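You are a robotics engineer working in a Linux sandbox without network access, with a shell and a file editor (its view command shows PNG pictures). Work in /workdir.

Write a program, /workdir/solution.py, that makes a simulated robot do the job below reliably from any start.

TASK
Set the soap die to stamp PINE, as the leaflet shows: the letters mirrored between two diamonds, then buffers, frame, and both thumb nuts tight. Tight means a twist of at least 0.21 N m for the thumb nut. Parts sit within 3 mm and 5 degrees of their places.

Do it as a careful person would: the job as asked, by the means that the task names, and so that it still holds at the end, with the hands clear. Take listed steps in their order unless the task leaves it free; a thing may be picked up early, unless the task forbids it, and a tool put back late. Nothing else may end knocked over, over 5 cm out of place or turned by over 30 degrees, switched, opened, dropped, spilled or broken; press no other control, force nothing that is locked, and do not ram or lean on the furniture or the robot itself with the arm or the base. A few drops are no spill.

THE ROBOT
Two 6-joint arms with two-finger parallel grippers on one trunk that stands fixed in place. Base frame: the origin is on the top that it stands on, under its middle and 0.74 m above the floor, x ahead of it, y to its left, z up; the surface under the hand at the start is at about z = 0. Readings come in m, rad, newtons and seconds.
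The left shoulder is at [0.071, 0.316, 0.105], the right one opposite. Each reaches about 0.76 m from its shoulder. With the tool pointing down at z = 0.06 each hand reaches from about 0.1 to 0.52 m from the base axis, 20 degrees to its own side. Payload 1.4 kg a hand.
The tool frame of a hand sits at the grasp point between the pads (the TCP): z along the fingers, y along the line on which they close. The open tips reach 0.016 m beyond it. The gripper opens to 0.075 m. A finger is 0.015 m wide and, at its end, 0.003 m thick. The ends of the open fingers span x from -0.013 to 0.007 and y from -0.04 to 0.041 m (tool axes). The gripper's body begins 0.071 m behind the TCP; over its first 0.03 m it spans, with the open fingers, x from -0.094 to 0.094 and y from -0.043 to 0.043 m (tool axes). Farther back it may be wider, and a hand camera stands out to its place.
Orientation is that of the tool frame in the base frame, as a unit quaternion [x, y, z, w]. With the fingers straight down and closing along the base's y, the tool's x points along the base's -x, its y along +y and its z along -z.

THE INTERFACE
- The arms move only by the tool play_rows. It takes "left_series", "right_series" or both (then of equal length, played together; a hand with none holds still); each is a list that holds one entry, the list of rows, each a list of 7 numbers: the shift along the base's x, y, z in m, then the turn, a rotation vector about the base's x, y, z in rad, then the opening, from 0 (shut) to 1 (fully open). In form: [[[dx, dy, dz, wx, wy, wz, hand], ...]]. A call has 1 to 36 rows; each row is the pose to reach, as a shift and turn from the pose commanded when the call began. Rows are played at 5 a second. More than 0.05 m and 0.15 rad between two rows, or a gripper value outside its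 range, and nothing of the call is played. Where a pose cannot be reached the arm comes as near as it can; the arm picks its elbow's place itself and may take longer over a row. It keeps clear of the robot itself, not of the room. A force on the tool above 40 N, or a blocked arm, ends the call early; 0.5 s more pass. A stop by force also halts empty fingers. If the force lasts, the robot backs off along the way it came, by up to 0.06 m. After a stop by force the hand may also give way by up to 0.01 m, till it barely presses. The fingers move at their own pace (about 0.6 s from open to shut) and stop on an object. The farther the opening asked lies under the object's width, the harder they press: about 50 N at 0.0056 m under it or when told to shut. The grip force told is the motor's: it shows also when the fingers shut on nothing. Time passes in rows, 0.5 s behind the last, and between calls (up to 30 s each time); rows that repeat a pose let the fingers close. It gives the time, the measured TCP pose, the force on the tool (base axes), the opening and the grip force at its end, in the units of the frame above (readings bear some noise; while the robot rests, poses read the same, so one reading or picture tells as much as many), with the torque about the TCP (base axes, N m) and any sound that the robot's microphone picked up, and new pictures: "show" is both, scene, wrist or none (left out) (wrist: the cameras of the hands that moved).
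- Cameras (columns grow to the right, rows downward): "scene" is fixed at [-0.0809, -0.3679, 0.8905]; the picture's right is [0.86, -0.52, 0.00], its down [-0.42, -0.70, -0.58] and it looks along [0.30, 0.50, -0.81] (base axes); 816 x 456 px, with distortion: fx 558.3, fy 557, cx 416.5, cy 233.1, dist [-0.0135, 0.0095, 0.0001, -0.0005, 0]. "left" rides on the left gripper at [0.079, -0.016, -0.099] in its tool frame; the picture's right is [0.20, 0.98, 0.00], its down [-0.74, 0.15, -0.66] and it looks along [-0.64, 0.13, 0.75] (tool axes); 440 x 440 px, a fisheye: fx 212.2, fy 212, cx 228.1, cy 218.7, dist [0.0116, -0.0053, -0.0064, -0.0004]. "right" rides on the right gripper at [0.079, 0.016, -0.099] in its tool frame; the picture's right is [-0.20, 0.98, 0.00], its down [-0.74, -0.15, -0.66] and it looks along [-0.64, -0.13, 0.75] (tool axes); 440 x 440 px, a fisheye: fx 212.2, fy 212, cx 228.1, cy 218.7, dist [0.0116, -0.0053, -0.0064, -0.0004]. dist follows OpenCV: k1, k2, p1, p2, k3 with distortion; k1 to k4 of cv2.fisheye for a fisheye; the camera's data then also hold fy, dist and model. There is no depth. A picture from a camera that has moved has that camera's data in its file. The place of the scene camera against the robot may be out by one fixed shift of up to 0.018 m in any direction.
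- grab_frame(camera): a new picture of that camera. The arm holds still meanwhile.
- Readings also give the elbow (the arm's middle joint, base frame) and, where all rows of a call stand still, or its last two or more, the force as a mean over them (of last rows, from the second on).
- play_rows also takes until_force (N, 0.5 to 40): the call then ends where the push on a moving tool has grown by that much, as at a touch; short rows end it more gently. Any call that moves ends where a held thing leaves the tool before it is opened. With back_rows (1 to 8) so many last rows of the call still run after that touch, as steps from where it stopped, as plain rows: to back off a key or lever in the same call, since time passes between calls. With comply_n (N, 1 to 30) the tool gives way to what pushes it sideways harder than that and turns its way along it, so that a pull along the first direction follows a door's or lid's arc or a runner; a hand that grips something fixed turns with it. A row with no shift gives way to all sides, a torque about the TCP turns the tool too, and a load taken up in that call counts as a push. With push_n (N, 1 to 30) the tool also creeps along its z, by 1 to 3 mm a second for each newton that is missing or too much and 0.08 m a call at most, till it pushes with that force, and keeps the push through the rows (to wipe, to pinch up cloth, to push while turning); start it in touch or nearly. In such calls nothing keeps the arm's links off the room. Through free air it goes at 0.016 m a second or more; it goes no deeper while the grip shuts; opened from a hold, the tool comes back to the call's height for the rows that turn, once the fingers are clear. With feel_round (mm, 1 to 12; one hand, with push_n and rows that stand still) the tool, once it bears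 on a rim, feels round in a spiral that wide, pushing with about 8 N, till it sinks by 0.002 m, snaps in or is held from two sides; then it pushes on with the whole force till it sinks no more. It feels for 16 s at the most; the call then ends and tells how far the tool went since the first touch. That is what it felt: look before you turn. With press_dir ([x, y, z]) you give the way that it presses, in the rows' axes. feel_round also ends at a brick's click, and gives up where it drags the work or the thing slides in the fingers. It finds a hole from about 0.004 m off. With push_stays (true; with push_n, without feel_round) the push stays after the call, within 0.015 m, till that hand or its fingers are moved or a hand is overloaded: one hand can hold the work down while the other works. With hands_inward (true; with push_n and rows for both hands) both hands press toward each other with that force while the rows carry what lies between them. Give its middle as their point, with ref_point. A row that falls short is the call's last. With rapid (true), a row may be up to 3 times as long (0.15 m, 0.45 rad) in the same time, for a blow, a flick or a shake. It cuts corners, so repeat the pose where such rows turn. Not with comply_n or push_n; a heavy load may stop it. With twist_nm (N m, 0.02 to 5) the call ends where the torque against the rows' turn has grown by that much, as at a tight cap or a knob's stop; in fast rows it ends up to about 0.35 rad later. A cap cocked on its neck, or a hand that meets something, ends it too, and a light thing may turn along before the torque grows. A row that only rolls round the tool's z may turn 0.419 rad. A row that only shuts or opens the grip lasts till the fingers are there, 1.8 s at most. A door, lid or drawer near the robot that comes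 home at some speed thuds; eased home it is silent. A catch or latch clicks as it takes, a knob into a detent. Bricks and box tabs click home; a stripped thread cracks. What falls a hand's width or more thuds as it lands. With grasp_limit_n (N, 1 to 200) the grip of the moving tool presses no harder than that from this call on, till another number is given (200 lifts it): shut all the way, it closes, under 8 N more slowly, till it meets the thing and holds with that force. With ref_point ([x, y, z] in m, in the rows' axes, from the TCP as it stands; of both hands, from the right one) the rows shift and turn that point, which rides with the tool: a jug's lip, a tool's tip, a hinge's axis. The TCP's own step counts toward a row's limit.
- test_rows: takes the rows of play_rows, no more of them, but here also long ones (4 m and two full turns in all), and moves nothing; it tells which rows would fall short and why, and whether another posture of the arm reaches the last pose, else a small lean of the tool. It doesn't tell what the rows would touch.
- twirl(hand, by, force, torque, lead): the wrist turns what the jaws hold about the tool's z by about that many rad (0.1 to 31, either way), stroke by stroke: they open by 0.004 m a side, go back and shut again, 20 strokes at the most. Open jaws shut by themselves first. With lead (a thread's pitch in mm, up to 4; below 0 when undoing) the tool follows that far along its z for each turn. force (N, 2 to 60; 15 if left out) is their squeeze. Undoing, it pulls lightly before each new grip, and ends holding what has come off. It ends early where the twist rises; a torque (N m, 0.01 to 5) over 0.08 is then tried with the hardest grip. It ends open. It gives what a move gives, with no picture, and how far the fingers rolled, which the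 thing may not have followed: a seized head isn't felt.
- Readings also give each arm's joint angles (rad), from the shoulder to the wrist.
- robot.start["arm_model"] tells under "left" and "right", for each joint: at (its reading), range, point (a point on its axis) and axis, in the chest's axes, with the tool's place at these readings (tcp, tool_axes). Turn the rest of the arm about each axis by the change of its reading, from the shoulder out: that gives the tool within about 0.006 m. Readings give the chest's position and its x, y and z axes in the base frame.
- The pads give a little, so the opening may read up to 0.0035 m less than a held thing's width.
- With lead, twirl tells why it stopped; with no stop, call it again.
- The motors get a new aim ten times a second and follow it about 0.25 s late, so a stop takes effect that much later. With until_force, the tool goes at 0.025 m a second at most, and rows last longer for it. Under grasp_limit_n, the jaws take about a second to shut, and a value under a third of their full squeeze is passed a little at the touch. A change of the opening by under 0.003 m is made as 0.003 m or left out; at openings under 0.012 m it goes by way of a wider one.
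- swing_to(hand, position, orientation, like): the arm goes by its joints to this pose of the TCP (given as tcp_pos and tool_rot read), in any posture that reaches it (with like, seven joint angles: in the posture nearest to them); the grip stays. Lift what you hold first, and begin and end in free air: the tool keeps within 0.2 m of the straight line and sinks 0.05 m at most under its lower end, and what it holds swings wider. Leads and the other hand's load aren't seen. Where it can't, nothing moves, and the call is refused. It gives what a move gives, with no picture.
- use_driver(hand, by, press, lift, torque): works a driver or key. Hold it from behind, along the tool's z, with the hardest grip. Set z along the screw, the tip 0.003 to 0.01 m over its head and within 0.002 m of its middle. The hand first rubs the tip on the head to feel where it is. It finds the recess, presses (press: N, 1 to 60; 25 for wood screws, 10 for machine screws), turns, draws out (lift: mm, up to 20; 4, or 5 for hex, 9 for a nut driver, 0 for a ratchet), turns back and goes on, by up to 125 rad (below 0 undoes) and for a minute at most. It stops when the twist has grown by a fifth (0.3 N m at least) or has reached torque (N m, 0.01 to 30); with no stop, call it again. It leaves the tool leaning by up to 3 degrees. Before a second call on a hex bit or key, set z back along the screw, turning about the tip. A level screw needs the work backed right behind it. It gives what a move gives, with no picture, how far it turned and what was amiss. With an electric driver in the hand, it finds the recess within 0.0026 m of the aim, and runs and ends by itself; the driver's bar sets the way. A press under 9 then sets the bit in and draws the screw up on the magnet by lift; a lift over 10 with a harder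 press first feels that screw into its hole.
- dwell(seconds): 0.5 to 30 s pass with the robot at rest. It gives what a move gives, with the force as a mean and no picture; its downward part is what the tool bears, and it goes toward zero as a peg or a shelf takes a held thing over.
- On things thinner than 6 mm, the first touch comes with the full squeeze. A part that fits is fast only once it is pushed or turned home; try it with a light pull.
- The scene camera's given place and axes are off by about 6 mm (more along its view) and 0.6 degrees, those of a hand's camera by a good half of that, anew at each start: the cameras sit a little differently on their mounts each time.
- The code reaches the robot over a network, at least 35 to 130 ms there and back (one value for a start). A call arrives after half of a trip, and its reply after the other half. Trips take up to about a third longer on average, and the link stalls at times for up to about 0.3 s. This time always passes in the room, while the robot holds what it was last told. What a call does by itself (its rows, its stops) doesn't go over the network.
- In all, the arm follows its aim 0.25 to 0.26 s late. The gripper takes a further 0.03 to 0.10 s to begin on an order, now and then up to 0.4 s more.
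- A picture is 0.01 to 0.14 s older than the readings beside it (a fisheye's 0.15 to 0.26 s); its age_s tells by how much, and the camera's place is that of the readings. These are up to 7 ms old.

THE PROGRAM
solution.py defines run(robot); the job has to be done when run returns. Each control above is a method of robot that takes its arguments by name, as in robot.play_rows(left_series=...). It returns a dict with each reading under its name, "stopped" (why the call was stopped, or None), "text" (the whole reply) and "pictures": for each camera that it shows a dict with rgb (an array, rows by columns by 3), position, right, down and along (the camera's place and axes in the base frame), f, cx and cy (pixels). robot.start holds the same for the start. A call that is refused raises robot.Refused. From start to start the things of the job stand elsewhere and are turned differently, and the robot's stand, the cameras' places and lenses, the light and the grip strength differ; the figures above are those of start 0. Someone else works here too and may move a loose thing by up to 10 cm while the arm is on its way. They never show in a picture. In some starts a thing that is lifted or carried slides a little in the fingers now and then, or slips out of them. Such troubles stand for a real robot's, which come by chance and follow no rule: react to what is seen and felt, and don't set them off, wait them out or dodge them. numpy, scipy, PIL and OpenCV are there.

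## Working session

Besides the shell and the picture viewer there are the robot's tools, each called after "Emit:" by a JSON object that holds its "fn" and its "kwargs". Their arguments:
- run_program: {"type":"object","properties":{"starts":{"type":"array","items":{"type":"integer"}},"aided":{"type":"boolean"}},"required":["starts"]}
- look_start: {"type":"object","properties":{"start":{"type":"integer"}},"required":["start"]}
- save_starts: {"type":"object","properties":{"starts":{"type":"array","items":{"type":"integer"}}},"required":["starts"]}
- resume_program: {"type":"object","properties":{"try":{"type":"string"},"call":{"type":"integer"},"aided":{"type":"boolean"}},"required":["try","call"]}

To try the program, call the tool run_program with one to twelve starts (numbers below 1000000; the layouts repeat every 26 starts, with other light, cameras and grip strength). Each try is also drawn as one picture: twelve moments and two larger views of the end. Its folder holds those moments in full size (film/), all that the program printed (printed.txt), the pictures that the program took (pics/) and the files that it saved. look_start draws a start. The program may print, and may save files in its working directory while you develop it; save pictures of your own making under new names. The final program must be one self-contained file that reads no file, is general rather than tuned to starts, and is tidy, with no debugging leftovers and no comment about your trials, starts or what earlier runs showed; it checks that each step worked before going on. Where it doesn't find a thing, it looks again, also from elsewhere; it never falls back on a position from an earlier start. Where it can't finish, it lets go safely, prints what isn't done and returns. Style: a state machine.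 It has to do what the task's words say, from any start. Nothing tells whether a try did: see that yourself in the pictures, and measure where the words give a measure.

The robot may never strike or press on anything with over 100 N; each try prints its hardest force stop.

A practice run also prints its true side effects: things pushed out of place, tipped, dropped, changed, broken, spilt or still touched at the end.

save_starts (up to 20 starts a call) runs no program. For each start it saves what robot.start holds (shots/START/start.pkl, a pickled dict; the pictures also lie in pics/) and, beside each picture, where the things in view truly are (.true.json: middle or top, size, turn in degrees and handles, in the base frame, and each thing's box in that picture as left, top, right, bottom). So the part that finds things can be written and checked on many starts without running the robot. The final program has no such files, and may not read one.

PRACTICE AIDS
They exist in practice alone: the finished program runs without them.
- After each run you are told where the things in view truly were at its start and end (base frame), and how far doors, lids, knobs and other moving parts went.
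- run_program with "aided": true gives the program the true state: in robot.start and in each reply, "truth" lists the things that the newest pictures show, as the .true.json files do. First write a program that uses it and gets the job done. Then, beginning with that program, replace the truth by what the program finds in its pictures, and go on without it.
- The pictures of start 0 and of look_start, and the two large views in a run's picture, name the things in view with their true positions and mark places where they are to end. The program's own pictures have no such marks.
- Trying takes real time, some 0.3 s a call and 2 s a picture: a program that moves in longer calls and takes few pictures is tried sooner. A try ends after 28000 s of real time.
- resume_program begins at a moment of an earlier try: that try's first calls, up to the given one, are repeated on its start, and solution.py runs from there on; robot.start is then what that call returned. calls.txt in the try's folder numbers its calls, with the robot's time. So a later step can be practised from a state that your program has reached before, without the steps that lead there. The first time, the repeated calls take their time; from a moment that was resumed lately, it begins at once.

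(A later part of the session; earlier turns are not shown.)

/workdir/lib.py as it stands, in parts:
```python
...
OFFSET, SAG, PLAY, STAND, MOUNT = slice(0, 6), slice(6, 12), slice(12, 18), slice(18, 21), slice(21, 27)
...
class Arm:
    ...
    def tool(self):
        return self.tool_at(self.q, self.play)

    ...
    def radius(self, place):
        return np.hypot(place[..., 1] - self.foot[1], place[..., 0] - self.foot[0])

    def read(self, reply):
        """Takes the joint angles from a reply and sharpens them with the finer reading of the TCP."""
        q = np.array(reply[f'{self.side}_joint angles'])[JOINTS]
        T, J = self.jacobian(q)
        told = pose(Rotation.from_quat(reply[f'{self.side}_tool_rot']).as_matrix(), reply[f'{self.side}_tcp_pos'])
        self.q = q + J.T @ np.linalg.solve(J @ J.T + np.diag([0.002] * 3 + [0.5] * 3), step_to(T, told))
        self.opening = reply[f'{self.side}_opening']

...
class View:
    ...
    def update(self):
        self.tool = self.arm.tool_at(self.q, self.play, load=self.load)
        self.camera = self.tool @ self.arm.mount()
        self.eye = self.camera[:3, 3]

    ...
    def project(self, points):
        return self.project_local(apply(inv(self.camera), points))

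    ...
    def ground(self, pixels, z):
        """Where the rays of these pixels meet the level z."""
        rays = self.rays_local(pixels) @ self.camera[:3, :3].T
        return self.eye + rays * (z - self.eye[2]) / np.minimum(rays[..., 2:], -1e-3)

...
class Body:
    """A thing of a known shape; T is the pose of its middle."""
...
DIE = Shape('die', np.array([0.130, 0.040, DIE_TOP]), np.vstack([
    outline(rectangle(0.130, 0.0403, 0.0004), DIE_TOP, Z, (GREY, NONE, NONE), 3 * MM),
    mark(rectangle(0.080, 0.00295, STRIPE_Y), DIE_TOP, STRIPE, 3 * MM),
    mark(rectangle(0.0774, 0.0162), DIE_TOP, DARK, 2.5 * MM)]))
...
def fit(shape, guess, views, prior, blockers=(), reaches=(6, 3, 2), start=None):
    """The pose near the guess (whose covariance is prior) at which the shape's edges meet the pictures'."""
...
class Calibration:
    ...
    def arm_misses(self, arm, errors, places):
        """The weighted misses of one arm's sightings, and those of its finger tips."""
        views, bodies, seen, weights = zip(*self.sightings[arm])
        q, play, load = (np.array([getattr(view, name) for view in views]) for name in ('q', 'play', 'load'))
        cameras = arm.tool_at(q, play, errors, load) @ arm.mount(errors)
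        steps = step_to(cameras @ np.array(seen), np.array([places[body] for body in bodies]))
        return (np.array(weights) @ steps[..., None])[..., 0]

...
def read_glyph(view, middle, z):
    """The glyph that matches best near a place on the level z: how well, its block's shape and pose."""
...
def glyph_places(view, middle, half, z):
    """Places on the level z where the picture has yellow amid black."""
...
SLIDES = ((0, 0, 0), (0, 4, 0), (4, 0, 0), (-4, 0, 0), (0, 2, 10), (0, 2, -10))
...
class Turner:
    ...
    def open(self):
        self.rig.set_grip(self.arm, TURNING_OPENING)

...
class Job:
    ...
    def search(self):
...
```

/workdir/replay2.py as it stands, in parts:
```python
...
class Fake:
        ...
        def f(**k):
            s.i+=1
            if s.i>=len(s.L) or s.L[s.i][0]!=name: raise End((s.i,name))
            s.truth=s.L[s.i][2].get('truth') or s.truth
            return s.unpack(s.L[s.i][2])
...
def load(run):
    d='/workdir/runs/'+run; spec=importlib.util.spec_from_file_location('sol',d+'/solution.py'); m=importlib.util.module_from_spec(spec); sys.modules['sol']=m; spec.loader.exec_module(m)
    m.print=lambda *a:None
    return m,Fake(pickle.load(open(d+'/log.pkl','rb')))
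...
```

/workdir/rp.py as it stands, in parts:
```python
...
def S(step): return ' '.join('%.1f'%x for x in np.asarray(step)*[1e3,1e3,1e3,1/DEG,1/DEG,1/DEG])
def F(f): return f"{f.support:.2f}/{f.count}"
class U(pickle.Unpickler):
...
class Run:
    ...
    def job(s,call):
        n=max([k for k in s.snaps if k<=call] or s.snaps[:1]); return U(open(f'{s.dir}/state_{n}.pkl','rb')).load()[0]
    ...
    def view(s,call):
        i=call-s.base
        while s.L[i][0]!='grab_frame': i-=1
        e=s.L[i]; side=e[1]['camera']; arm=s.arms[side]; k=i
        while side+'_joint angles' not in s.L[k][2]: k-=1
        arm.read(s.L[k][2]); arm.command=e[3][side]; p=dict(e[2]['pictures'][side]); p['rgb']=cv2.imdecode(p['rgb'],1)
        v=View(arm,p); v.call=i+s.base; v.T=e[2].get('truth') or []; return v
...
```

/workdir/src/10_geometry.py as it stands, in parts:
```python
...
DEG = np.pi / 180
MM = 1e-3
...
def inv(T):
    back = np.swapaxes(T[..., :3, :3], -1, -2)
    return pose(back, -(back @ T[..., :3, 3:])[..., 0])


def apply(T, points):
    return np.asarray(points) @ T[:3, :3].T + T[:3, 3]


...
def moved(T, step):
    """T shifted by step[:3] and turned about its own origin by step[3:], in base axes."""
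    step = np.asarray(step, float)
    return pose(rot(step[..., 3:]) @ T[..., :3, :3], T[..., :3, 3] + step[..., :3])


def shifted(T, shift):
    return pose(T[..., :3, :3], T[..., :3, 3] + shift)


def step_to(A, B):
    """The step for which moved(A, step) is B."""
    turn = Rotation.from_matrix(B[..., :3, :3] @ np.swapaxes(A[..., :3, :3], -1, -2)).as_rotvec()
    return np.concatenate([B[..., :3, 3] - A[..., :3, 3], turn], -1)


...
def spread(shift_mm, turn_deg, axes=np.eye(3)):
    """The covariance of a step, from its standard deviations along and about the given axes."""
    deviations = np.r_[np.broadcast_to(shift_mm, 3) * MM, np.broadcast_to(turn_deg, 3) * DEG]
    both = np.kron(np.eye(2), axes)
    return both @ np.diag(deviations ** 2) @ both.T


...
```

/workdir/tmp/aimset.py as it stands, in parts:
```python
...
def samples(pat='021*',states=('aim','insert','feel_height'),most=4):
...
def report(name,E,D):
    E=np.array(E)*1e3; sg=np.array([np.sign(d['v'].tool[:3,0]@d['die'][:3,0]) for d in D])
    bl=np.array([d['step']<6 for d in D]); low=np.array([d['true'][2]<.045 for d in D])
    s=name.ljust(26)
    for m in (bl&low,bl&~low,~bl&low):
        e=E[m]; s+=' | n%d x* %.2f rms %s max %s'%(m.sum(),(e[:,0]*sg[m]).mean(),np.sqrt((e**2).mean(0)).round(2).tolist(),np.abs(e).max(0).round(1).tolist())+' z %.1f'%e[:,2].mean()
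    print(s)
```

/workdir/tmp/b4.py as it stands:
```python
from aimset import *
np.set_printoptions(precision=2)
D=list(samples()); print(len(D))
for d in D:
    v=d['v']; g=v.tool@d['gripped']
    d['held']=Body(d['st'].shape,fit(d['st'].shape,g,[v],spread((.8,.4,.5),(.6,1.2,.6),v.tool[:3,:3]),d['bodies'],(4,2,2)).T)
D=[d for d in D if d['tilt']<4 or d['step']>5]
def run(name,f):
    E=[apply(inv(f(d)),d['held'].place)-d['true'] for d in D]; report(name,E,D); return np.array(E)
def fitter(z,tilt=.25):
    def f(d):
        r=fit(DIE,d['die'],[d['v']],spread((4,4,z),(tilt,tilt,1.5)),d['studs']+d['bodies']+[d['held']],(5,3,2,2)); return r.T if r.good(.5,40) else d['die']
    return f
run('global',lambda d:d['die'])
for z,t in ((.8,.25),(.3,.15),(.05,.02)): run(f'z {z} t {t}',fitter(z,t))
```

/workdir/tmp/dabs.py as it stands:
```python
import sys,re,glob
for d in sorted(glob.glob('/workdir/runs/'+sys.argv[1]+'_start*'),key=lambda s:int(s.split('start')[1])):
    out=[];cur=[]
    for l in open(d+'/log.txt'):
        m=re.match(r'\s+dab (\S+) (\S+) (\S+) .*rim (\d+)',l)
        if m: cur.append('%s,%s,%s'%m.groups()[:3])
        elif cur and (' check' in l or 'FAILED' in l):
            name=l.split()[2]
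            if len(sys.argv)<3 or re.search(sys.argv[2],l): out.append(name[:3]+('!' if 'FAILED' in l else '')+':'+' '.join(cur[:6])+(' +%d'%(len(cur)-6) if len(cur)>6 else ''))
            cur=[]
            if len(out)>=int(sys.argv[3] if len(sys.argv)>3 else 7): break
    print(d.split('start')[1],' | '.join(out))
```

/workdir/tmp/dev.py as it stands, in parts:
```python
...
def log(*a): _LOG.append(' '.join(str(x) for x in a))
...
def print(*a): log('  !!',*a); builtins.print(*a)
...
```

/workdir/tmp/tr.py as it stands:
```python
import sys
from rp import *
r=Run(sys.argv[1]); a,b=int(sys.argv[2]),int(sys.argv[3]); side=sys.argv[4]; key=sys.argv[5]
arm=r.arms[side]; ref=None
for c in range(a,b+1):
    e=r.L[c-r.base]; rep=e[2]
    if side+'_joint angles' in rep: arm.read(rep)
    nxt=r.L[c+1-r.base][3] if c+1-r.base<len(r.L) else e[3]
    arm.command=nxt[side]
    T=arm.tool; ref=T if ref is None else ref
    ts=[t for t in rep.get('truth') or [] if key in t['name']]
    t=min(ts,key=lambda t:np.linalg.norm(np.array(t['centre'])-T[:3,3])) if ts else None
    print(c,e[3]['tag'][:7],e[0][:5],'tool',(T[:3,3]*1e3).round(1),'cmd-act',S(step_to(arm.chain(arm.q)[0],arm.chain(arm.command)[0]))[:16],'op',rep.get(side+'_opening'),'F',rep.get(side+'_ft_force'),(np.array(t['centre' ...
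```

```bash
cd /workdir && ./py tmp/b4.py
```

```text
213/workdir/tmp/aimset.py:30: RuntimeWarning: Mean of empty slice.
  e=E[m]; s+=' | n%d x* %.2f rms %s max %s'%(m.sum(),(e[:,0]*sg[m]).mean(),np.sqrt((e**2).mean(0)).round(2).tolist(),np.abs(e).max(0).round(1).tolist())+' z %.1f'%e[:,2].mean()
numpy/_core/_methods.py:144: RuntimeWarning: invalid value encountered in scalar divide
  ret = ret.dtype.type(ret / rcount)
numpy/_core/_methods.py:136: RuntimeWarning: invalid value encountered in divide
  ret = um.true_divide(
Traceback (most recent call last):
  File "/workdir/tmp/b4.py", line 14, in <module>
    run('global',lambda d:d['die'])
    ~~~^^^^^^^^^^^^^^^^^^^^^^^^^^^^
  File "/workdir/tmp/b4.py", line 9, in run
    E=[apply(inv(f(d)),d['held'].place)-d['true'] for d in D]; report(name,E,D); return np.array(E)
                                                               ~~~~~~^^^^^^^^^^
  File "/workdir/tmp/aimset.py", line 30, in report
    e=E[m]; s+=' | n%d x* %.2f rms %s max %s'%(m.sum(),(e[:,0]*sg[m]).mean(),np.sqrt((e**2).mean(0)).round(2).tolist(),np.abs(e).max(0).round(1).tolist())+' z %.1f'%e[:,2].mean()
                                                                                                                       ~~~~~~~~~~~~~^^^
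ValueError: zero-size array to reduction operation maximum which has no identity
```

```bash
cd /workdir && sed -i 's/for m in (bl&low,bl&~low,~bl&low):/for m in (bl\&low,bl\&~low,~bl):/' tmp/aimset.py && ./py tmp/b4.py
```

```text
213
global                     | n123 x* -0.72 rms [1.26, 0.88, 1.06] max [3.6, 2.0, 5.7] z -0.2 | n63 x* -0.62 rms [1.14, 0.85, 1.21] max [3.3, 1.7, 5.9] z -0.4 | n19 x* -0.78 rms [1.21, 0.84, 0.74] max [2.6, 2.1, 1.3] z 0.3
z 0.8 t 0.25               | n123 x* -0.87 rms [1.33, 0.53, 1.49] max [4.7, 2.1, 6.0] z -1.0 | n63 x* -0.82 rms [1.18, 0.48, 1.34] max [4.6, 1.2, 5.8] z -0.8 | n19 x* -0.04 rms [0.35, 0.44, 0.74] max [0.7, 1.3, 1.4] z 0.3
z 0.3 t 0.15               | n123 x* -0.69 rms [1.17, 0.47, 1.15] max [4.6, 1.9, 5.9] z -0.5 | n63 x* -0.84 rms [1.19, 0.49, 1.23] max [4.4, 1.6, 5.9] z -0.5 | n19 x* -0.02 rms [0.34, 0.43, 0.73] max [0.8, 1.3, 1.3] z 0.3
z 0.05 t 0.02              | n123 x* -0.67 rms [1.16, 0.46, 1.06] max [4.5, 1.7, 5.7] z -0.2 | n63 x* -0.83 rms [1.18, 0.49, 1.21] max [4.2, 1.6, 5.9] z -0.4 | n19 x* -0.01 rms [0.35, 0.43, 0.74] max [0.8, 1.3, 1.3] z 0.3
```

```bash
cd /workdir && cat > tmp/b5.py <<'EOF'
from aimset import *
np.set_printoptions(precision=1)
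D=list(samples())
g0={}
for d in D:
    v=d['v']; g=v.tool@g0.setdefault((d['k'],d['step']),d['gripped']); d['g']=g
    d['held']=Body(d['st'].shape,fit(d['st'].shape,g,[v],spread((.8,.4,.5),(.6,1.2,.6),v.tool[:3,:3]),d['bodies'],(4,2,2)).T)
    r=fit(DIE,d['die'],[v],spread((4,4,.05),(.02,.02,1.5)),d['studs']+d['bodies']+[d['held']],(5,3,2,2))
    d['e']=(apply(inv(r.T),d['held'].place)-d['true'])*1e3; d['eg']=(apply(inv(r.T),g[:3,3])-d['true'])*1e3; d['dd']=apply(inv(d['die']),r.T[:3,3])*1e3
    d['sg']=np.sign(v.tool[:3,0]@d['die'][:3,0])
for k in sorted({d['k'] for d in D}):
    s=''
    for st in range(7):
        Q=[d for d in D if d['k']==k and d['step']==st]
        if Q: s+=' |%s %+.1f(%+.1f) z%+.1f d%+.1f'%('+' if Q[0]['sg']>0 else '-',np.mean([d['e'][0]*d['sg'] for d in Q]),np.mean([d['eg'][0]*d['sg'] for d in Q]),np.mean([d['e'][2] for d in Q]),np.mean([d['dd'][0]*d['sg'] for d in Q]))
    print(k,s)
EOF
./py tmp/b5.py
```

```text
0  |- -0.9(-1.1) z+0.3 d-0.1 |- -1.6(-1.9) z-0.2 d-0.2 |- -1.6(-1.8) z-0.1 d-0.2 |- -1.8(-2.1) z-0.1 d+0.3 |- -1.6(-1.8) z-0.5 d-0.6 |- -0.5(-0.6) z-0.4 d-0.9 |+ -0.1(+0.0) z+0.9 d-0.1
1  |- +1.2(+0.3) z+1.4 d-1.6 |+ -1.0(-1.0) z+0.5 d-0.3 |+ -1.0(-1.0) z+0.1 d-1.0 |+ -0.8(-0.9) z-0.1 d-1.4 |+ -0.0(-0.1) z-0.0 d-2.3 |+ -0.3(-0.2) z+0.7 d+0.2 |+ -0.1(-0.1) z+1.2 d-2.4
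2  |- -0.4(-0.2) z-0.4 d-0.0 |- -0.6(-0.8) z-0.7 d+0.5 |+ -0.6(-0.7) z-0.1 d+0.7 |+ -1.3(-1.4) z-0.8 d+0.6 |+ -0.3(-0.4) z-0.7 d+0.1 |+ -0.6(-0.5) z-0.8 d+0.7 |+ +0.6(+0.6) z+0.8 d-0.8
4  |- -0.4(-0.8) z+0.3 d+0.2 |- -0.9(-1.0) z+0.0 d+0.7 |- -0.5(-0.7) z+0.4 d+0.8 |- -0.5(-0.7) z+0.3 d+0.8 |- -1.1(-1.2) z-0.3 d+0.2 |- +0.7(+0.6) z+0.4 d-0.3 |+ -0.3(-0.3) z+0.2 d-0.8
5  |- -0.5(-0.5) z+0.1 d+0.3 |+ -0.9(-0.9) z-0.4 d+1.1 |+ -0.9(-0.8) z-0.9 d+1.4 |+ -0.7(-0.7) z-0.3 d+1.0 |+ +0.0(-0.0) z-0.2 d+1.0 |+ -0.5(-0.3) z-0.7 d+0.5 |+ +0.0(-0.3) z-0.1 d+0.1
7  |- -0.9(-0.9) z-0.9 d+0.5 |- -1.0(-1.2) z-0.0 d+0.8 |+ -0.1(-0.1) z+0.1 d+0.4 |+ -1.2(-1.3) z-0.1 d+0.3 |+ +0.1(+0.2) z+0.0 d-0.8 |+ -0.9(-0.9) z-0.5 d-0.3 |+ -0.3(+0.3) z-0.6 d-0.2
8  |+ +0.2(+0.2) z-1.3 d-0.1 |+ -3.1(-3.1) z-3.2 d+0.9 |+ -4.4(-4.1) z-5.6 d+0.7 |+ -2.8(-3.1) z-3.0 d+0.7 |+ -2.0(-2.2) z-2.7 d-0.5
13  |+ -0.3(-0.2) z+0.7 d+0.4 |+ -0.9(-0.7) z+3.6 d+0.4 |+ -0.9(-1.0) z-0.1 d-0.6 |+ -0.8(-0.9) z+0.3 d-0.4 |+ -0.4(-0.4) z-0.3 d-0.6
14  |+ +0.7(+0.6) z+1.9 d-0.2 |- -1.1(-1.1) z-0.9 d+0.2 |- -1.1(-1.4) z-0.6 d+1.0 |- +0.7(+0.6) z+1.1 d-0.3 |- +0.0(+0.0) z-0.0 d-0.6 |+ -0.1(+0.0) z+0.9 d-1.5
18  |+ -1.1(-1.0) z-0.3 d+0.6
19  |- -1.3(-1.2) z-0.3 d+0.2 |- -0.8(-1.1) z-0.3 d+0.9 |- -0.8(-0.8) z-0.3 d+0.2 |- -1.2(-1.3) z-0.5 d+0.1 |- -0.2(-0.5) z+0.1 d-0.2 |- +0.5(+0.6) z+0.4 d-0.1 |+ +0.2(+0.1) z-0.2 d-0.9
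23  |- -0.7(-0.7) z-1.0 d-0.9 |- -0.5(-0.5) z-0.4 d-0.2 |- -0.6(-0.6) z-0.2 d+0.6 |+ -0.9(-1.0) z-0.6 d-0.3 |+ +0.1(-0.1) z-0.9 d-1.0 |+ -0.7(-0.5) z-0.2 d-0.9
```

```bash
cd /workdir
cat > tmp/b6.py <<'EOF'
import sys,re,collections
from rp import *
for d in sorted(glob.glob('/workdir/runs/'+sys.argv[1]+'_start*'),key=lambda s:int(s.split('start')[1])):
    fs=sorted(glob.glob(d+'/state_*.pkl'),key=lambda f:int(re.findall(r'state_(\d+)',f)[0]))
    j=U(open(fs[0],'rb')).load()[0]; cal=j.scene.calibration; s=d.split('start')[1]
    for a in j.rig.arms:
        n=collections.Counter(x[1].shape.name[:3] for x in cal.sightings[a])
        s+=' | '+a.side[0]+' '+' '.join('%s:%d(r%.2f)'%(m.shape.name[:3],n[m.shape.name[:3]],a.radius(m.place)) for m in j.scene.marks.values())
    L=open(d+'/log.txt').read().split('\n'); tz=[]
    for i,l in enumerate(L):
        if ' plan left' in l or ' plan right' in l: side=l.split(' plan ')[1][0]
        if ' grasp held' in l:
            m=re.search(r'tz (\S+)',L[i+1]); tz.append(side+(m.group(1) if m else '?'))
    print(s,'| tz',' '.join(tz[:8]))
EOF
./py tmp/b6.py 021
```

```text
0 | l die:7(r0.30) fra:1(r0.58) tra:4(r0.27) | r die:2(r0.51) fra:9(r0.32) tra:1(r0.76) | tz l1 l0 l-0 l-1 l-0 l0 l0 l-0
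1 | l die:1(r0.62) fra:0(r0.96) tra:7(r0.34) | r die:6(r0.18) fra:2(r0.40) tra:3(r0.37) | tz r0 r0 r-1 r-1 r0 r-0 r-0 r-3
2 | l die:3(r0.60) fra:0(r0.95) tra:6(r0.31) | r die:9(r0.26) fra:3(r0.48) tra:3(r0.39) | tz r0 r-0 l1 r1 r-1 r-1 r-0 r1
4 | l die:7(r0.29) fra:3(r0.59) tra:3(r0.25) | r die:2(r0.52) fra:7(r0.37) tra:1(r0.79) | tz l-0 l1 l-0 l-1 l0 l0 l-0 l0
5 | l die:9(r0.25) fra:4(r0.52) tra:2(r0.31) | r die:0(r0.61) fra:7(r0.46) tra:0(r0.89) | tz l1 l0 l-1 l0 l-0 l-0 l0 l-1
7 | l die:3(r0.60) fra:0(r0.97) tra:7(r0.33) | r die:9(r0.26) fra:2(r0.49) tra:3(r0.41) | tz r-0 r0 l0 r1 r-0 r-0 r0 r-0
8 | l die:5(r0.63) fra:0(r0.94) tra:8(r0.36) | r die:5(r0.20) fra:5(r0.43) tra:2(r0.34) | tz r0 r-1 r-1 r-0 r-1 r-0 r-1 r-0
13 | l die:8(r0.25) fra:3(r0.51) tra:2(r0.27) | r die:1(r0.61) fra:5(r0.54) tra:0(r0.84) | tz l1 l1 l-0 l0 l0 l1 l-0 l-0
14 | l die:4(r0.53) fra:0(r0.86) tra:7(r0.25) | r die:9(r0.36) fra:4(r0.59) tra:3(r0.43) | tz r-1 l-1 r1 r-0 r-1 l0 l-0 r1
18 | l die:3(r0.52) fra:2(r0.85) tra:10(r0.35) | r die:7(r0.28) fra:4(r0.31) tra:3(r0.56) | tz l-1 r-0
19 | l die:9(r0.26) fra:6(r0.46) tra:2(r0.39) | r die:2(r0.62) fra:7(r0.42) tra:0(r0.93) | tz l1 l-0 l-0 l0 l-0 l-0 l1 l0
23 | l die:0(r0.61) fra:0(r0.90) tra:7(r0.35) | r die:9(r0.27) fra:3(r0.38) tra:3(r0.43) | tz r0 l-1 r1 l-0 r1 l-0 r-0 r1
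```

```bash
cd /workdir && cat > tmp/b7.py <<'EOF'
import sys
from rp import *
np.set_printoptions(precision=1)
for name in sys.argv[1:]:
    r=Run(name); j=r.j; cal=j.scene.calibration
    for a in j.rig.arms:
        print(name,a.side,'off',a.errors[OFFSET]/DEG,'sag',a.errors[SAG]/DEG,'stand',a.errors[STAND]*[1e3,1/DEG,1/DEG],'mount',S(a.errors[MOUNT]))
        places={b:b.T for _,b,_,_ in cal.sightings[a]}
        m=cal.arm_misses(a,a.errors,places)
        for (v,b,seen,w),mm in zip(cal.sightings[a],m):
            v.update(); print('   ',j.scene.views.index(v),b.shape.name,'d %.2f'%np.linalg.norm(v.eye-b.place),'j6 %4.0f'%(v.q[5]/DEG),S(step_to(b.T,v.camera@seen)),'chi %.1f'%np.sqrt((mm**2).mean()))
EOF
./py tmp/b7.py 021_start18 021_start8 | cut -c1-200; grep -A12 -m1 "I in pock plan" runs/021_start8/log.txt | cut -c1-150
```

```text
021_start18 left off [ 1.2  1.2 -1.   0.5 -0.4 -0.6] sag [0.  0.  0.2 0.5 0.7 0. ] stand [-1.5 -0.1 -1.4] mount -1.7 -0.2 -1.8 -0.4 0.5 0.0
    6 tray d 0.37 j6   -1 0.5 -0.6 -0.9 0.3 0.3 0.1 chi 0.7
    4 tray d 0.34 j6    0 0.9 -0.3 -0.8 -0.3 0.1 -0.1 chi 0.7
    0 tray d 0.25 j6    1 -0.1 0.6 -0.4 0.1 -0.6 0.1 chi 0.7
    2 tray d 0.36 j6    1 2.2 0.2 -5.5 -1.2 -1.9 -1.4 chi 3.2
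    8 tray d 0.25 j6  -78 -0.5 0.5 -0.0 -0.0 -0.3 0.1 chi 0.5
    9 tray d 0.24 j6  -39 -0.5 -1.0 -0.3 0.1 -0.3 0.1 chi 1.1
    10 die d 0.35 j6    0 -0.8 -0.8 -1.1 0.1 0.4 -0.0 chi 0.6
    10 tray d 0.22 j6    0 -0.6 -0.4 0.1 0.3 -0.1 -0.2 chi 0.8
    11 tray d 0.20 j6   45 0.0 -0.3 0.1 -0.1 -0.2 0.0 chi 0.4
    12 tray d 0.24 j6   83 0.3 -0.7 0.3 -0.1 -0.0 -0.1 chi 0.5
    18 die d 0.32 j6  -31 -0.1 0.1 -0.5 -0.1 0.6 0.0 chi 0.5
    18 frame d 0.60 j6  -31 -0.1 -1.0 -2.2 0.7 -1.0 -0.1 chi 0.8
    19 die d 0.27 j6   32 0.0 0.2 0.6 0.0 0.7 0.1 chi 0.9
    19 frame d 0.52 j6   32 2.8 -7.4 -4.3 -0.0 -1.1 0.0 chi 0.6
    19 tray d 0.36 j6   32 1.0 1.6 -0.6 0.2 -0.0 0.1 chi 0.6
021_start18 right off [-2.  -0.   0.2  3.7 -1.6 -3.9] sag [ 0.   0.   0.2  0.9  0.8 -0. ] stand [-2.9 -0.2 -1. ] mount 4.0 0.9 3.5 -0.2 0.0 -0.1
    7 die d 0.31 j6   -1 1.4 0.2 -0.5 -0.1 0.1 0.0 chi 0.8
    5 die d 0.31 j6    0 0.5 -0.1 -0.8 -0.0 0.2 0.2 chi 0.7
    5 frame d 0.35 j6    0 2.5 -1.3 -4.2 -0.4 -3.6 -0.1 chi 1.5
    3 frame d 0.31 j6    1 0.8 -0.7 -1.3 -0.3 -0.7 -0.3 chi 0.5
    1 frame d 0.31 j6    1 -0.7 -0.8 -1.2 -0.2 0.5 -0.2 chi 0.5
    7 tray d 0.51 j6   -1 0.1 2.2 -2.4 -0.7 -1.2 -0.8 chi 0.7
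    13 die d 0.24 j6   79 -0.2 -0.2 -0.3 0.1 0.6 -0.1 chi 0.5
    14 die d 0.22 j6   42 -0.6 0.0 0.0 0.0 0.2 0.1 chi 0.4
    14 frame d 0.45 j6   42 1.3 -8.7 -4.3 0.5 -3.6 0.0 chi 1.4
    14 tray d 0.38 j6   42 0.8 2.6 -1.0 0.0 -0.4 0.0 chi 0.6
    15 die d 0.20 j6    4 -0.7 -0.7 0.5 -0.2 0.6 -0.2 chi 0.9
    15 tray d 0.42 j6    4 -2.5 -0.3 3.7 1.4 0.9 1.6 chi 2.6
    16 die d 0.19 j6  -41 -0.4 0.0 0.6 -0.1 0.2 -0.2 chi 0.6
    17 die d 0.23 j6  -78 -0.2 0.1 0.8 -0.6 1.3 0.1 chi 1.1
021_start8 left off [ 0.1  0.1  0.3  1.5  0.8 -2.8] sag [0.  0.  0.2 0.6 0.9 0. ] stand [-1.1 -0.1 -1. ] mount -0.2 -0.6 -6.9 -0.2 0.1 -0.1
    6 tray d 0.36 j6   -1 -0.1 -2.1 -2.4 0.7 -0.1 -0.0 chi 1.4
    8 die d 0.44 j6  -75 -0.9 1.0 1.5 -0.3 0.2 -0.2 chi 0.6
    8 tray d 0.25 j6  -75 0.6 0.7 -0.0 0.2 -0.2 -0.1 chi 0.6
    9 tray d 0.25 j6  -36 -0.0 -0.2 -0.6 0.3 -0.1 0.1 chi 0.5
    10 die d 0.41 j6    3 -1.2 1.2 2.0 -0.3 0.8 -0.1 chi 0.6
    10 tray d 0.23 j6    3 -0.5 0.8 0.2 -0.0 0.2 -0.0 chi 0.7
    11 die d 0.38 j6   47 0.6 0.3 0.3 0.2 0.1 0.3 chi 0.3
    11 tray d 0.21 j6   47 0.0 0.1 -0.2 0.0 -0.1 0.1 chi 0.3
    12 tray d 0.24 j6   85 -0.6 0.1 -0.8 0.0 0.0 -0.1 chi 0.6
    18 die d 0.51 j6  -28 -1.7 3.8 4.7 -0.4 1.6 -0.1 chi 0.6
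    18 tray d 0.31 j6  -28 0.2 -1.1 -0.5 0.5 -0.4 0.1 chi 1.2
    19 die d 0.44 j6   33 1.6 -0.4 0.2 -0.1 0.1 0.2 chi 0.5
    19 tray d 0.27 j6   33 0.9 0.6 -0.2 0.1 0.2 0.1 chi 0.8
021_start8 right off [-0.4 -0.3  0.6  0.7 -2.7 -2.3] sag [ 0.   0.   0.2  0.8  0.8 -0. ] stand [-0.8  0.  -1.2] mount 1.2 0.2 4.3 -0.1 -0.2 -0.3
    5 die d 0.26 j6   -0 0.3 -0.3 -0.3 0.2 1.0 0.1 chi 0.9
    5 frame d 0.43 j6   -0 2.5 -1.7 -2.5 0.0 -0.5 0.1 chi 0.5
    1 frame d 0.37 j6    1 1.5 -8.9 -6.2 -0.6 -1.2 0.6 chi 1.3
    3 frame d 0.39 j6    1 5.7 -4.6 -5.9 -0.2 -2.2 -0.2 chi 1.0
    7 tray d 0.34 j6   -1 0.1 -0.4 0.1 0.2 -0.2 -0.2 chi 0.5
    5 tray d 0.38 j6   -0 3.9 4.4 -5.1 0.3 0.2 0.3 chi 0.7
    13 frame d 0.43 j6   76 -0.7 -4.6 -5.3 0.4 1.1 -0.5 chi 0.6
    14 die d 0.21 j6   39 0.0 -0.1 -0.0 0.2 0.2 0.1 chi 0.3
    15 die d 0.19 j6    2 -0.7 -0.1 -0.0 0.2 1.1 -0.0 chi 0.8
    15 frame d 0.37 j6    2 0.6 -1.3 -1.2 -0.2 -0.1 -0.0 chi 0.4
    16 die d 0.19 j6  -40 -0.1 0.5 0.4 0.1 0.1 0.1 chi 0.5
    17 die d 0.23 j6  -77 -0.4 -0.4 1.4 -0.9 -0.1 0.1 chi 1.2
68 123s I in pock plan right final cost 1.3 lean -0 x 0 [248,-64,19]->[260,-309,26] j6 -41 -78
73 133s I in pock reach -0.4 -0.9 -1.2 -0.2 -0.0 0.0 0.75/91 moved -0.7 2.6 0.5 0.1 -0.2 0.4
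76 137s I in pock grasp held -0.8 0.0 -1.4 0.0 -0.3 0.0 0.61/92 open 0.0295 F 51.3
     held 77 -0.5 -0.1 -1.6 -0.1 -0.0 -0.0 0.68/75 | slid 2.1 -0.0 -4.9 0.0 -0.6 -0.0 0.83/74 px 1.2  tz -1 tilt 0
     held 79 -0.4 -0.1 -1.6 -0.1 -0.0 -0.0 0.68/75 | slid 2.0 0.0 -4.7 -0.1 -0.6 0.1 0.90/73 px 1.1  tz 3 tilt 1
     held 81 -0.8 -0.1 -1.6 -0.1 -1.0 0.0 0.59/74 | slid -2.3 -0.2 -1.3 -0.1 -6.7 0.0 0.73/72 px 1.7  tz 3 tilt 2
     held 83 -0.9 -0.1 -1.5 -0.0 -1.1 -0.1 0.67/74 | slid -1.7 -0.1 -1.3 -0.2 -4.7 0.1 0.75/73 px 0.3  tz 3 tilt 1
83 145s I in pock aim miss -2.2 -0.0 13.4 0.6 0.1 -0.2
   dab -2.1 -0.1 5.0 0.2 0.3 -0.1 rim 8 Fz 2.7
     held 89 -0.8 -0.1 -1.6 -0.2 -0.8 0.0 0.62/75 | slid 2.9 0.1 -5.7 0.0 0.5 0.0 0.70/74 px 1.4  tz 3 tilt 1
   dab 0.1 1.8 4.9 0.2 0.2 0.4 rim 8 Fz 3.8
   dab -1.2 0.6 5.2 0.2 0.5 0.0 rim 8 Fz 3.2
     held 100 -0.8 -0.1 -1.6 -0.1 -0.7 -0.0 0.61/75 | slid 2.1 0.1 -4.9 -0.0 -0.1 -0.0 0.70/73 px 1.1  tz 4 tilt 1
```

```bash
cd /workdir && cat > tmp/b8.py <<'EOF'
from rp import *
r=Run('021_start18'); j=r.job(87)
for c in (87,96):
    v=r.view(c); mid=v.ground(v.centre+(0,-25),0.03)
    for p in glyph_places(v,mid,0.16,0.032):
        m,sh,T=read_glyph(v,p,0.032); f=fit(sh,T,[v],spread((5,5,6),(3,3,6)),reaches=(4,3,2,2))
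        print(c,(p*1e3).round(),'%.2f'%m,sh.name,F(f),(f.T[:3,3]*1e3).round(),[ (z,'%.2f'%read_glyph(v,v.ground(v.project(p),z),z)[0]) for z in (.014,.02,.026,.04,.046)])
EOF
./py tmp/b8.py; grep -vE "held|dab" runs/021_start23/log.txt | sed -n '/left buff/,$p' | head -24 | cut -c1-170; grep take_stock runs/021_start23/log.txt
```

```text
87 [345.  56.  32.] 0.60 L 0.08/127 [347.  56.  20.] [(0.014, '0.60'), (0.02, '0.60'), (0.026, '0.60'), (0.04, '0.60'), (0.046, '0.59')]
87 [427.  60.  32.] 0.63 L 0.08/113 [423.  58.  20.] [(0.014, '0.63'), (0.02, '0.63'), (0.026, '0.63'), (0.04, '0.62'), (0.046, '0.62')]
87 [283.  78.  32.] 0.62 L 0.15/127 [282.  86.  14.] [(0.014, '0.62'), (0.02, '0.62'), (0.026, '0.62'), (0.04, '0.61'), (0.046, '0.61')]
87 [283. 100.  32.] 0.61 L 0.11/113 [284. 101.  17.] [(0.014, '0.62'), (0.02, '0.61'), (0.026, '0.61'), (0.04, '0.60'), (0.046, '0.60')]
87 [497. 126.  32.] 0.63 L 0.17/127 [496. 135.  16.] [(0.014, '0.63'), (0.02, '0.63'), (0.026, '0.63'), (0.04, '0.63'), (0.046, '0.63')]
87 [397. 132.  32.] 0.84 T 0.47/126 [394. 131.  20.] [(0.014, '0.89'), (0.02, '0.88'), (0.026, '0.87'), (0.04, '0.87'), (0.046, '0.92')]
87 [467. 134.  32.] 0.87 diamond 0.33/110 [467. 132.  21.] [(0.014, '0.77'), (0.02, '0.80'), (0.026, '0.83'), (0.04, '0.92'), (0.046, '0.94')]
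87 [499. 164.  32.] 0.63 L 0.22/127 [498. 160.  15.] [(0.014, '0.63'), (0.02, '0.63'), (0.026, '0.63'), (0.04, '0.62'), (0.046, '0.62')]
87 [281. 172.  32.] 0.61 L 0.10/127 [281. 174.  17.] [(0.014, '0.62'), (0.02, '0.62'), (0.026, '0.61'), (0.04, '0.61'), (0.046, '0.61')]
87 [395. 198.  32.] 0.70 T 0.43/126 [393. 205.  17.] [(0.014, '0.83'), (0.02, '0.80'), (0.026, '0.75'), (0.04, '0.78'), (0.046, '0.85')]
87 [397. 270.  32.] 0.74 L 0.62/127 [391. 271.  19.] [(0.014, '0.76'), (0.02, '0.76'), (0.026, '0.75'), (0.04, '0.74'), (0.046, '0.77')]
96 [344.  67.  32.] 0.59 L 0.08/127 [348.  69.  18.] [(0.014, '0.60'), (0.02, '0.60'), (0.026, '0.60'), (0.04, '0.59'), (0.046, '0.59')]
96 [428.  69.  32.] 0.63 L 0.08/113 [435.  69.  19.] [(0.014, '0.61'), (0.02, '0.62'), (0.026, '0.62'), (0.04, '0.63'), (0.046, '0.63')]
96 [506.  79.  32.] 0.71 L 0.13/127 [513.  86.  18.] [(0.014, '0.69'), (0.02, '0.70'), (0.026, '0.71'), (0.04, '0.71'), (0.046, '0.72')]
96 [282.  93.  32.] 0.62 L 0.16/113 [284.  89.  16.] [(0.014, '0.63'), (0.02, '0.62'), (0.026, '0.62'), (0.04, '0.62'), (0.046, '0.62')]
96 [282. 111.  32.] 0.62 L 0.10/127 [281. 111.  16.] [(0.014, '0.63'), (0.02, '0.62'), (0.026, '0.62'), (0.04, '0.61'), (0.046, '0.61')]
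96 [520. 141.  32.] 0.64 L 0.15/127 [519. 135.  16.] [(0.014, '0.64'), (0.02, '0.64'), (0.026, '0.64'), (0.04, '0.63'), (0.046, '0.63')]
96 [280. 143.  32.] 0.62 L 0.09/127 [280. 151.  18.] [(0.014, '0.62'), (0.02, '0.62'), (0.026, '0.62'), (0.04, '0.61'), (0.046, '0.61')]
96 [488. 163.  32.] 0.74 diamond 0.20/110 [488. 161.  20.] [(0.014, '0.70'), (0.02, '0.70'), (0.026, '0.70'), (0.04, '0.79'), (0.046, '0.84')]
96 [278. 185.  32.] 0.62 L 0.09/127 [280. 178.  17.] [(0.014, '0.62'), (0.02, '0.62'), (0.026, '0.62'), (0.04, '0.61'), (0.046, '0.61')]
96 [526. 191.  32.] 0.63 L 0.15/127 [524. 190.  16.] [(0.014, '0.63'), (0.02, '0.63'), (0.026, '0.63'), (0.04, '0.63'), (0.046, '0.63')]
96 [276. 237.  32.] 0.61 L 0.14/127 [278. 240.  17.] [(0.014, '0.62'), (0.02, '0.61'), (0.026, '0.61'), (0.04, '0.61'), (0.046, '0.61')]
96 [404. 237.  32.] 0.85 T 0.44/126 [401. 241.  18.] [(0.014, '0.82'), (0.02, '0.83'), (0.026, '0.84'), (0.04, '0.83'), (0.046, '0.78')]
96 [380. 321.  32.] 0.54 P 0.33/133 [378. 325.  14.] [(0.014, '0.57'), (0.02, '0.56'), (0.026, '0.55'), (0.04, '0.56'), (0.046, '0.58')]
96 [406. 321.  32.] 0.76 diamond 0.50/110 [414. 323.  19.] [(0.014, '0.72'), (0.02, '0.74'), (0.026, '0.76'), (0.04, '0.76'), (0.046, '0.76')]
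339 538s left buff examine [165,-329,12] lean 88 0.73/100 [([156, -329, 10], 7.0, 90)]
  !! left buffer: there is no way to take the part
354 545s left buff plan FAILED 0.73/100 off 0.7 -0.1 -0.0 -0.0 -0.2 -0.0
354 545s left buff recover 
358 558s left buff examine [196,-418,14] lean 0 0.82/78 [([185, -419, 14], -76.0, 0)]
360 558s left buff plan right final cost 0.8 lean -0 x 0 [196,-418,14]->[326,-146,26] j6 -3 -25
365 566s left buff reach -0.1 0.8 -0.5 0.2 0.2 0.1 0.87/39 moved 0.5 -0.5 -0.1 -0.0 0.0 0.9
373 578s left buff aim miss -1.2 0.8 37.6 -0.1 0.1 -0.1
  !! left buffer: the part is not on its seat
408 637s left buff check FAILED 0.99/19 off -0.2 0.2 -0.0 0.0 0.0 0.0
408 637s left buff recover 
410 640s left buff search ['[332,-143,14]']
414 648s left buff examine [332,-145,13] lean 88 0.93/5 [([319, -150, 26], 18.0, 0)]
422 666s left buff search ['[165,-330,12]']
426 673s left buff examine [164,-328,10] lean 89 0.65/100 [([156, -329, 10], 7.0, 90)]
  !! left buffer: there is no way to take the part
437 680s left buff plan FAILED 0.65/100 off -0.2 0.2 -0.0 0.0 0.0 0.0
437 680s left buff recover 
439 685s left buff search ['[165,-329,12]']
443 692s left buff examine [165,-329,12] lean 88 0.74/100 [([156, -329, 10], 7.0, 90)]
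  !! left buffer: there is no way to take the part
458 698s left buff plan FAILED 0.74/100 off -0.2 0.2 -0.0 0.0 0.0 0.0
458 698s left buff recover 
460 705s left buff search ['[165,-329,12]']
40 78s P in pock take_stock die[327,-246,10] fra[341,-557,17] dia[248,39,19] P[257,-15,19] I[319,-7,19] dia[381,3,19] E[310,49,19] H[372,59,19] N[240,96,19] L[302,106,19] T[364,115,19] thu[210,-473,15] thu[225,-527,15] buf[196,-418,14] buf[166,-327,12]
```

```bash
cd /workdir && grep -c ADOPTED runs/021_start*/log.txt | tr '\n' ' '; echo; grep -B3 -A12 "left the tool" runs/021_start14/log.txt | cut -c1-175; for s in 0 2 4 5 7 13 14 19 23; do grep -H ADOPTED runs/021_start$s/log.txt | head -3 | cut -c10-160; done
```

```text
runs/021_start0/log.txt:0 runs/021_start1/log.txt:3 runs/021_start13/log.txt:3 runs/021_start14/log.txt:2 runs/021_start18/log.txt:0 runs/021_start19/log.txt:1 runs/021_start2/log.txt:0 runs/021_start23/log.txt:0 runs/021_start4/log.txt:2 runs/021_start5/log.txt:0 runs/021_start7/log.txt:0 runs/021_start8/log.txt:2 
75 129s P in pock check 0.84/106 off -0.8 0.5 0.1 -0.0 0.2 0.5 [([395, -155, 26], -45.0, 0)]
79 129s I in pock plan right final cost 3.2 lean -0 x 0 [256,75,19]->[388,-136,26] j6 -80 -98
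86 141s I in pock reach -1.4 -0.3 -1.2 -0.3 0.2 0.2 0.82/92 moved -2.7 0.2 0.1 0.1 0.0 0.9
  !! I in pocket 4: stopped in row 7 (right hand): the held thing left the tool; the commanded pose is now the measured one
90 146s I in pock grasp FAILED 0.78/92 off -0.2 -0.9 0.2 0.1 -0.1 -0.3
91 147s I in pock recover 
95 160s I in pock search ['[247,74,19]']
100 166s I in pock plan left RELAY cost 5.7 lean -0 x 0 [247,74,19]->[160,-60,14] j6 20 -15
107 178s I in pock reach -1.3 0.6 -2.7 0.1 0.1 0.0 0.87/92 moved 2.2 1.9 0.3 0.1 0.1 -0.2
110 182s I in pock grasp held -1.4 0.0 -3.1 0.0 -0.2 0.0 0.81/93 open 0.0294 F 57.1
     held 111 -1.1 0.6 -3.2 0.2 -0.1 0.0 0.91/67 | slid -0.4 0.5 -4.2 0.2 -0.4 -0.0 0.91/68 px 1.1  tz -1 tilt 0
     held 113 -1.2 0.7 -3.1 0.1 -0.1 0.1 0.90/67 | slid -0.6 0.6 -4.0 0.2 -0.4 0.0 0.89/67 px 1.1  tz 1 tilt 1
117 196s I in pock lay_down taken 0.00 [([149, -57, 14], -90.0, 0)]
120 202s I in pock plan right final cost 2.7 lean -0 x 0 [159,-59,14]->[388,-136,26] j6 -15 -98
127 215s I in pock reach 0.5 0.7 0.1 0.1 0.1 -0.1 0.92/122 moved -2.2 0.7 0.0 0.2 -0.1 0.5
130 219s I in pock grasp held 1.2 0.0 0.2 0.0 0.2 0.0 0.88/122 open 0.0294 F 57.0
start4/log.txt:     held 368 0.1 -0.1 -3.5 -0.0 1.3 -0.0 0.81/27 | slid 0.1 -0.1 -3.5 -0.0 1.3 -0.0 0.96/25 px 2.8 ADOPTED tz -1 tilt 0
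start4/log.txt:     held 416 0.8 -0.1 -3.7 -0.0 1.4 -0.0 0.77/24 | slid 0.8 -0.1 -3.7 -0.0 1.4 -0.0 0.94/24 px 2.4 ADOPTED tz -1 tilt 0
start13/log.txt:     held 80 -0.6 -0.0 3.3 0.2 -6.6 -0.1 0.29/75 | slid -0.6 -0.0 3.3 0.2 -6.6 -0.1 0.87/79 px 3.4 ADOPTED tz 0 tilt 8
start13/log.txt:     held 298 -0.7 -0.1 3.0 -0.2 -7.0 -0.1 0.32/70 | slid -0.7 -0.1 3.0 -0.2 -7.0 -0.1 0.96/72 px 2.7 ADOPTED tz -0 tilt 7
start13/log.txt:     held 394 -0.8 -0.1 3.3 -0.1 -8.6 -0.1 0.62/76 | slid -0.8 -0.1 3.3 -0.1 -8.6 -0.1 0.97/75 px 2.8 ADOPTED tz -1 tilt 8
start14/log.txt:     held 55 0.0 0.1 0.3 -0.1 -3.3 -0.1 0.76/89 | slid -0.6 0.0 0.9 -0.1 -4.9 -0.0 0.84/90 px 2.3 ADOPTED tz -1 tilt 5
start14/log.txt:     held 816 -0.2 0.0 3.3 -0.0 -3.6 -0.0 0.62/23 | slid -0.2 0.0 3.3 -0.0 -3.6 -0.0 0.82/24 px 2.1 ADOPTED tz 1 tilt 1
start19/log.txt:     held 335 0.1 -0.1 -2.4 -0.0 -2.8 -0.0 0.76/26 | slid 0.1 -0.1 -2.4 -0.0 -2.8 -0.0 0.85/26 px 2.1 ADOPTED tz -0 tilt 1
```

```bash
cd /workdir && cat > tmp/b9.py <<'EOF'
from aimset import *
np.set_printoptions(precision=1)
D=[d for d in samples(most=6) if d['step']<6]
g0={}
for rise in (None,0,.003):
    out=[]
    for d in D:
        v=d['v']; key=(d['k'],d['step']); axes=v.tool[:3,:3]; g=v.tool@g0.setdefault(key,d['gripped']); sh=d['st'].shape
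        bl=[] if rise is None else [Body(b.shape,shifted(b.T,rise*Z)) for b in d['bodies']]
        found=fit(sh,g,[v],spread((.8,.4,.5),(.6,1.2,.6),axes),bl,(4,2,2))
        slid=max((fit(sh,g,[v],spread((5,.4,5),(.6,10,.6),axes),bl,(7,4,2,2),moved(g,np.r_[axes@(x*MM,0,z*MM),axes[:,1]*t*DEG])) for x,z,t in SLIDES),key=lambda o:o.support)
        best=slid if slid.support>found.support+.08 and slid.count>.6*found.count else found
        a,b=(v.project(apply(T,sh.edges[:,:3])) for T in (g,best.T)); px=np.linalg.norm(a-b,axis=1).mean()
        out.append((px,found.support,slid.support,found.count,d['k'],d['call'],S(step_to(inv(v.tool)@g,inv(v.tool)@best.T))))
    out.sort(reverse=True); print(rise,'median support %.2f'%np.median([o[1] for o in out]))
    for o in out[:6]: print('   px %.1f %.2f %.2f n%d'%o[:4],*o[4:])
EOF
./py tmp/b9.py
```

```text
None median support 0.72
   px 3.5 0.26 0.78 n75 13 84 -0.1 -0.1 3.3 0.2 -5.6 -0.1
   px 3.4 0.29 0.81 n75 13 86 -0.5 0.0 3.6 0.1 -6.5 -0.0
   px 3.4 0.29 0.87 n75 13 80 -0.7 -0.0 3.9 0.2 -6.6 -0.1
   px 3.3 0.18 0.69 n75 13 90 -0.7 -0.0 3.6 0.2 -7.0 -0.1
   px 3.3 0.28 0.81 n75 13 82 -0.5 0.1 3.1 -0.0 -8.1 -0.0
   px 3.2 0.34 0.81 n75 13 96 -0.4 0.0 3.1 0.0 -7.0 -0.0
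0 median support 0.76
   px 3.5 0.30 0.88 n60 13 86 -0.4 0.0 3.7 0.1 -5.7 0.0
   px 3.4 0.20 0.86 n60 13 84 -0.2 -0.0 3.4 0.1 -6.1 -0.0
   px 3.4 0.29 0.87 n75 13 80 -0.7 -0.0 3.9 0.2 -6.6 -0.1
   px 3.3 0.18 0.88 n59 13 82 -0.3 -0.0 3.2 0.1 -6.8 -0.1
   px 3.3 0.19 0.78 n64 13 90 -0.6 -0.0 3.5 0.2 -7.0 -0.1
   px 3.2 0.28 0.86 n61 13 96 -0.3 0.0 3.1 0.1 -6.8 -0.0
0.003 median support 0.76
   px 3.5 0.30 0.89 n59 13 86 -0.2 0.0 3.6 0.0 -5.4 0.0
   px 3.4 0.20 0.86 n59 13 84 -0.2 0.0 3.4 0.1 -6.0 -0.0
   px 3.4 0.29 0.87 n75 13 80 -0.7 -0.0 3.9 0.2 -6.6 -0.1
   px 3.3 0.19 0.78 n63 13 90 -0.6 -0.0 3.5 0.2 -7.0 -0.1
   px 3.3 0.18 0.88 n59 13 82 -0.3 -0.0 3.2 0.1 -6.8 -0.1
   px 3.2 0.26 0.86 n60 13 96 -0.3 -0.0 3.1 0.1 -6.7 -0.0
```

```bash
cd /workdir && sed -i "s/if d\['step'\]<6\]/if d['step']<6 and (d['k'],d['step'])!=(13,1)]/" tmp/b9.py && ./py tmp/b9.py
```

```text
None median support 0.73
   px 2.8 0.58 0.70 n68 8 307 -4.8 -0.2 3.5 -0.1 -10.2 -0.0
   px 2.2 0.64 0.72 n75 1 100 -3.8 -0.3 2.2 -0.3 -8.2 0.1
   px 2.2 0.55 0.73 n104 8 186 -0.3 -0.2 -2.2 -0.2 -6.9 0.1
   px 2.1 0.61 0.71 n76 1 88 -2.9 -0.2 1.1 -0.3 -7.9 0.1
   px 2.0 0.61 0.70 n104 8 188 0.1 -0.2 -2.3 -0.2 -5.8 0.0
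   px 1.9 0.52 0.68 n104 8 194 4.5 -0.0 -5.8 -0.2 -0.4 0.1
0 median support 0.76
   px 2.0 0.61 0.76 n87 8 190 4.6 -0.0 -6.0 -0.1 -0.3 0.1
   px 1.9 0.62 0.76 n87 8 188 4.5 0.0 -6.0 -0.2 -0.4 0.2
   px 1.9 0.45 0.74 n104 8 184 4.6 0.0 -6.0 -0.2 -0.3 0.2
   px 1.9 0.57 0.76 n91 8 194 4.4 -0.0 -5.8 -0.2 -0.3 0.1
   px 1.8 0.75 0.76 n99 1 57 1.0 0.1 0.4 -0.4 -1.4 0.2
   px 1.8 0.63 0.74 n87 8 186 4.1 -0.1 -5.3 -0.1 0.1 0.1
0.003 median support 0.76
   px 1.9 0.45 0.74 n104 8 184 4.6 0.0 -6.0 -0.2 -0.3 0.2
   px 1.9 0.57 0.76 n91 8 194 4.4 -0.0 -5.8 -0.2 -0.3 0.1
   px 1.8 0.75 0.76 n99 1 57 1.0 0.1 0.4 -0.4 -1.4 0.2
   px 1.8 0.74 0.74 n99 1 63 1.0 0.1 0.3 -0.5 -1.5 0.3
   px 1.7 0.62 0.75 n87 8 188 3.8 -0.0 -5.3 -0.2 -1.1 0.1
   px 1.7 0.63 0.75 n87 8 186 3.8 -0.1 -5.0 -0.1 -0.2 0.1
```

```bash
cd /workdir && cat > tmp/c1.py <<'EOF'
from rp import *
r=Run('021_start23'); n=0
for i,e in enumerate(r.L):
    if e[0]=='test_rows' and any('fall short' in k for k in e[2]):
        n+=1
        if n in (1,2,5,8): print(i,{k:v for k,v in e[2].items() if 'short' in k or 'posture' in k or 'lean' in k})
print(n)
a=r.arms['right']; print((a.limits/DEG).round(), (a.points*1e3).round())
EOF
./py tmp/c1.py | cut -c1-700
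```

```text
102 {'right hand would fall short': 'row 20, 21, 22, 23, 24, 25, 26, 27, 28, 29, 30, 31, 32, 33, 34, 35 (row 20: joint 6 at its end (1 is at the shoulder); short by 0.007 m and 3.107 rad; another posture of the arm reaches the last pose)'}
103 {'right hand would fall short': 'row 23, 24, 25, 26, 27, 28, 29, 30, 31, 32, 33 (row 23: joint 6 at its end (1 is at the shoulder); short by 0.005 m and 2.635 rad; another posture of the arm reaches the last pose)'}
216 {'right hand would fall short': 'row 20 (row 20: joint 6 at its end (1 is at the shoulder); short by 0.007 m and 3.299 rad; another posture of the arm reaches the last pose)'}
345 {'right hand would fall short': "row 11, 12, 13, 14, 15, 16, 17, 18, 19, 20, 21, 22, 23 (row 11: the arm would meet the robot's body; short by 0.003 m and 0.035 rad; no clear posture reaches the last pose from here; it does with the tool turned by [-0.035, 0.471, -0.227] rad about the base axes)"}
60
[[-148.  -88.    2.  -88.    2. -118.]
 [ 173.  118.  175.   88.  178.  118.]] [[  60. -300.   64.]
 [  70. -317.  105.]
 [  75. -324.  369.]
 [ 205. -540.  364.]
 [ 226. -574.  291.]
 [ 205. -541.  255.]]
```

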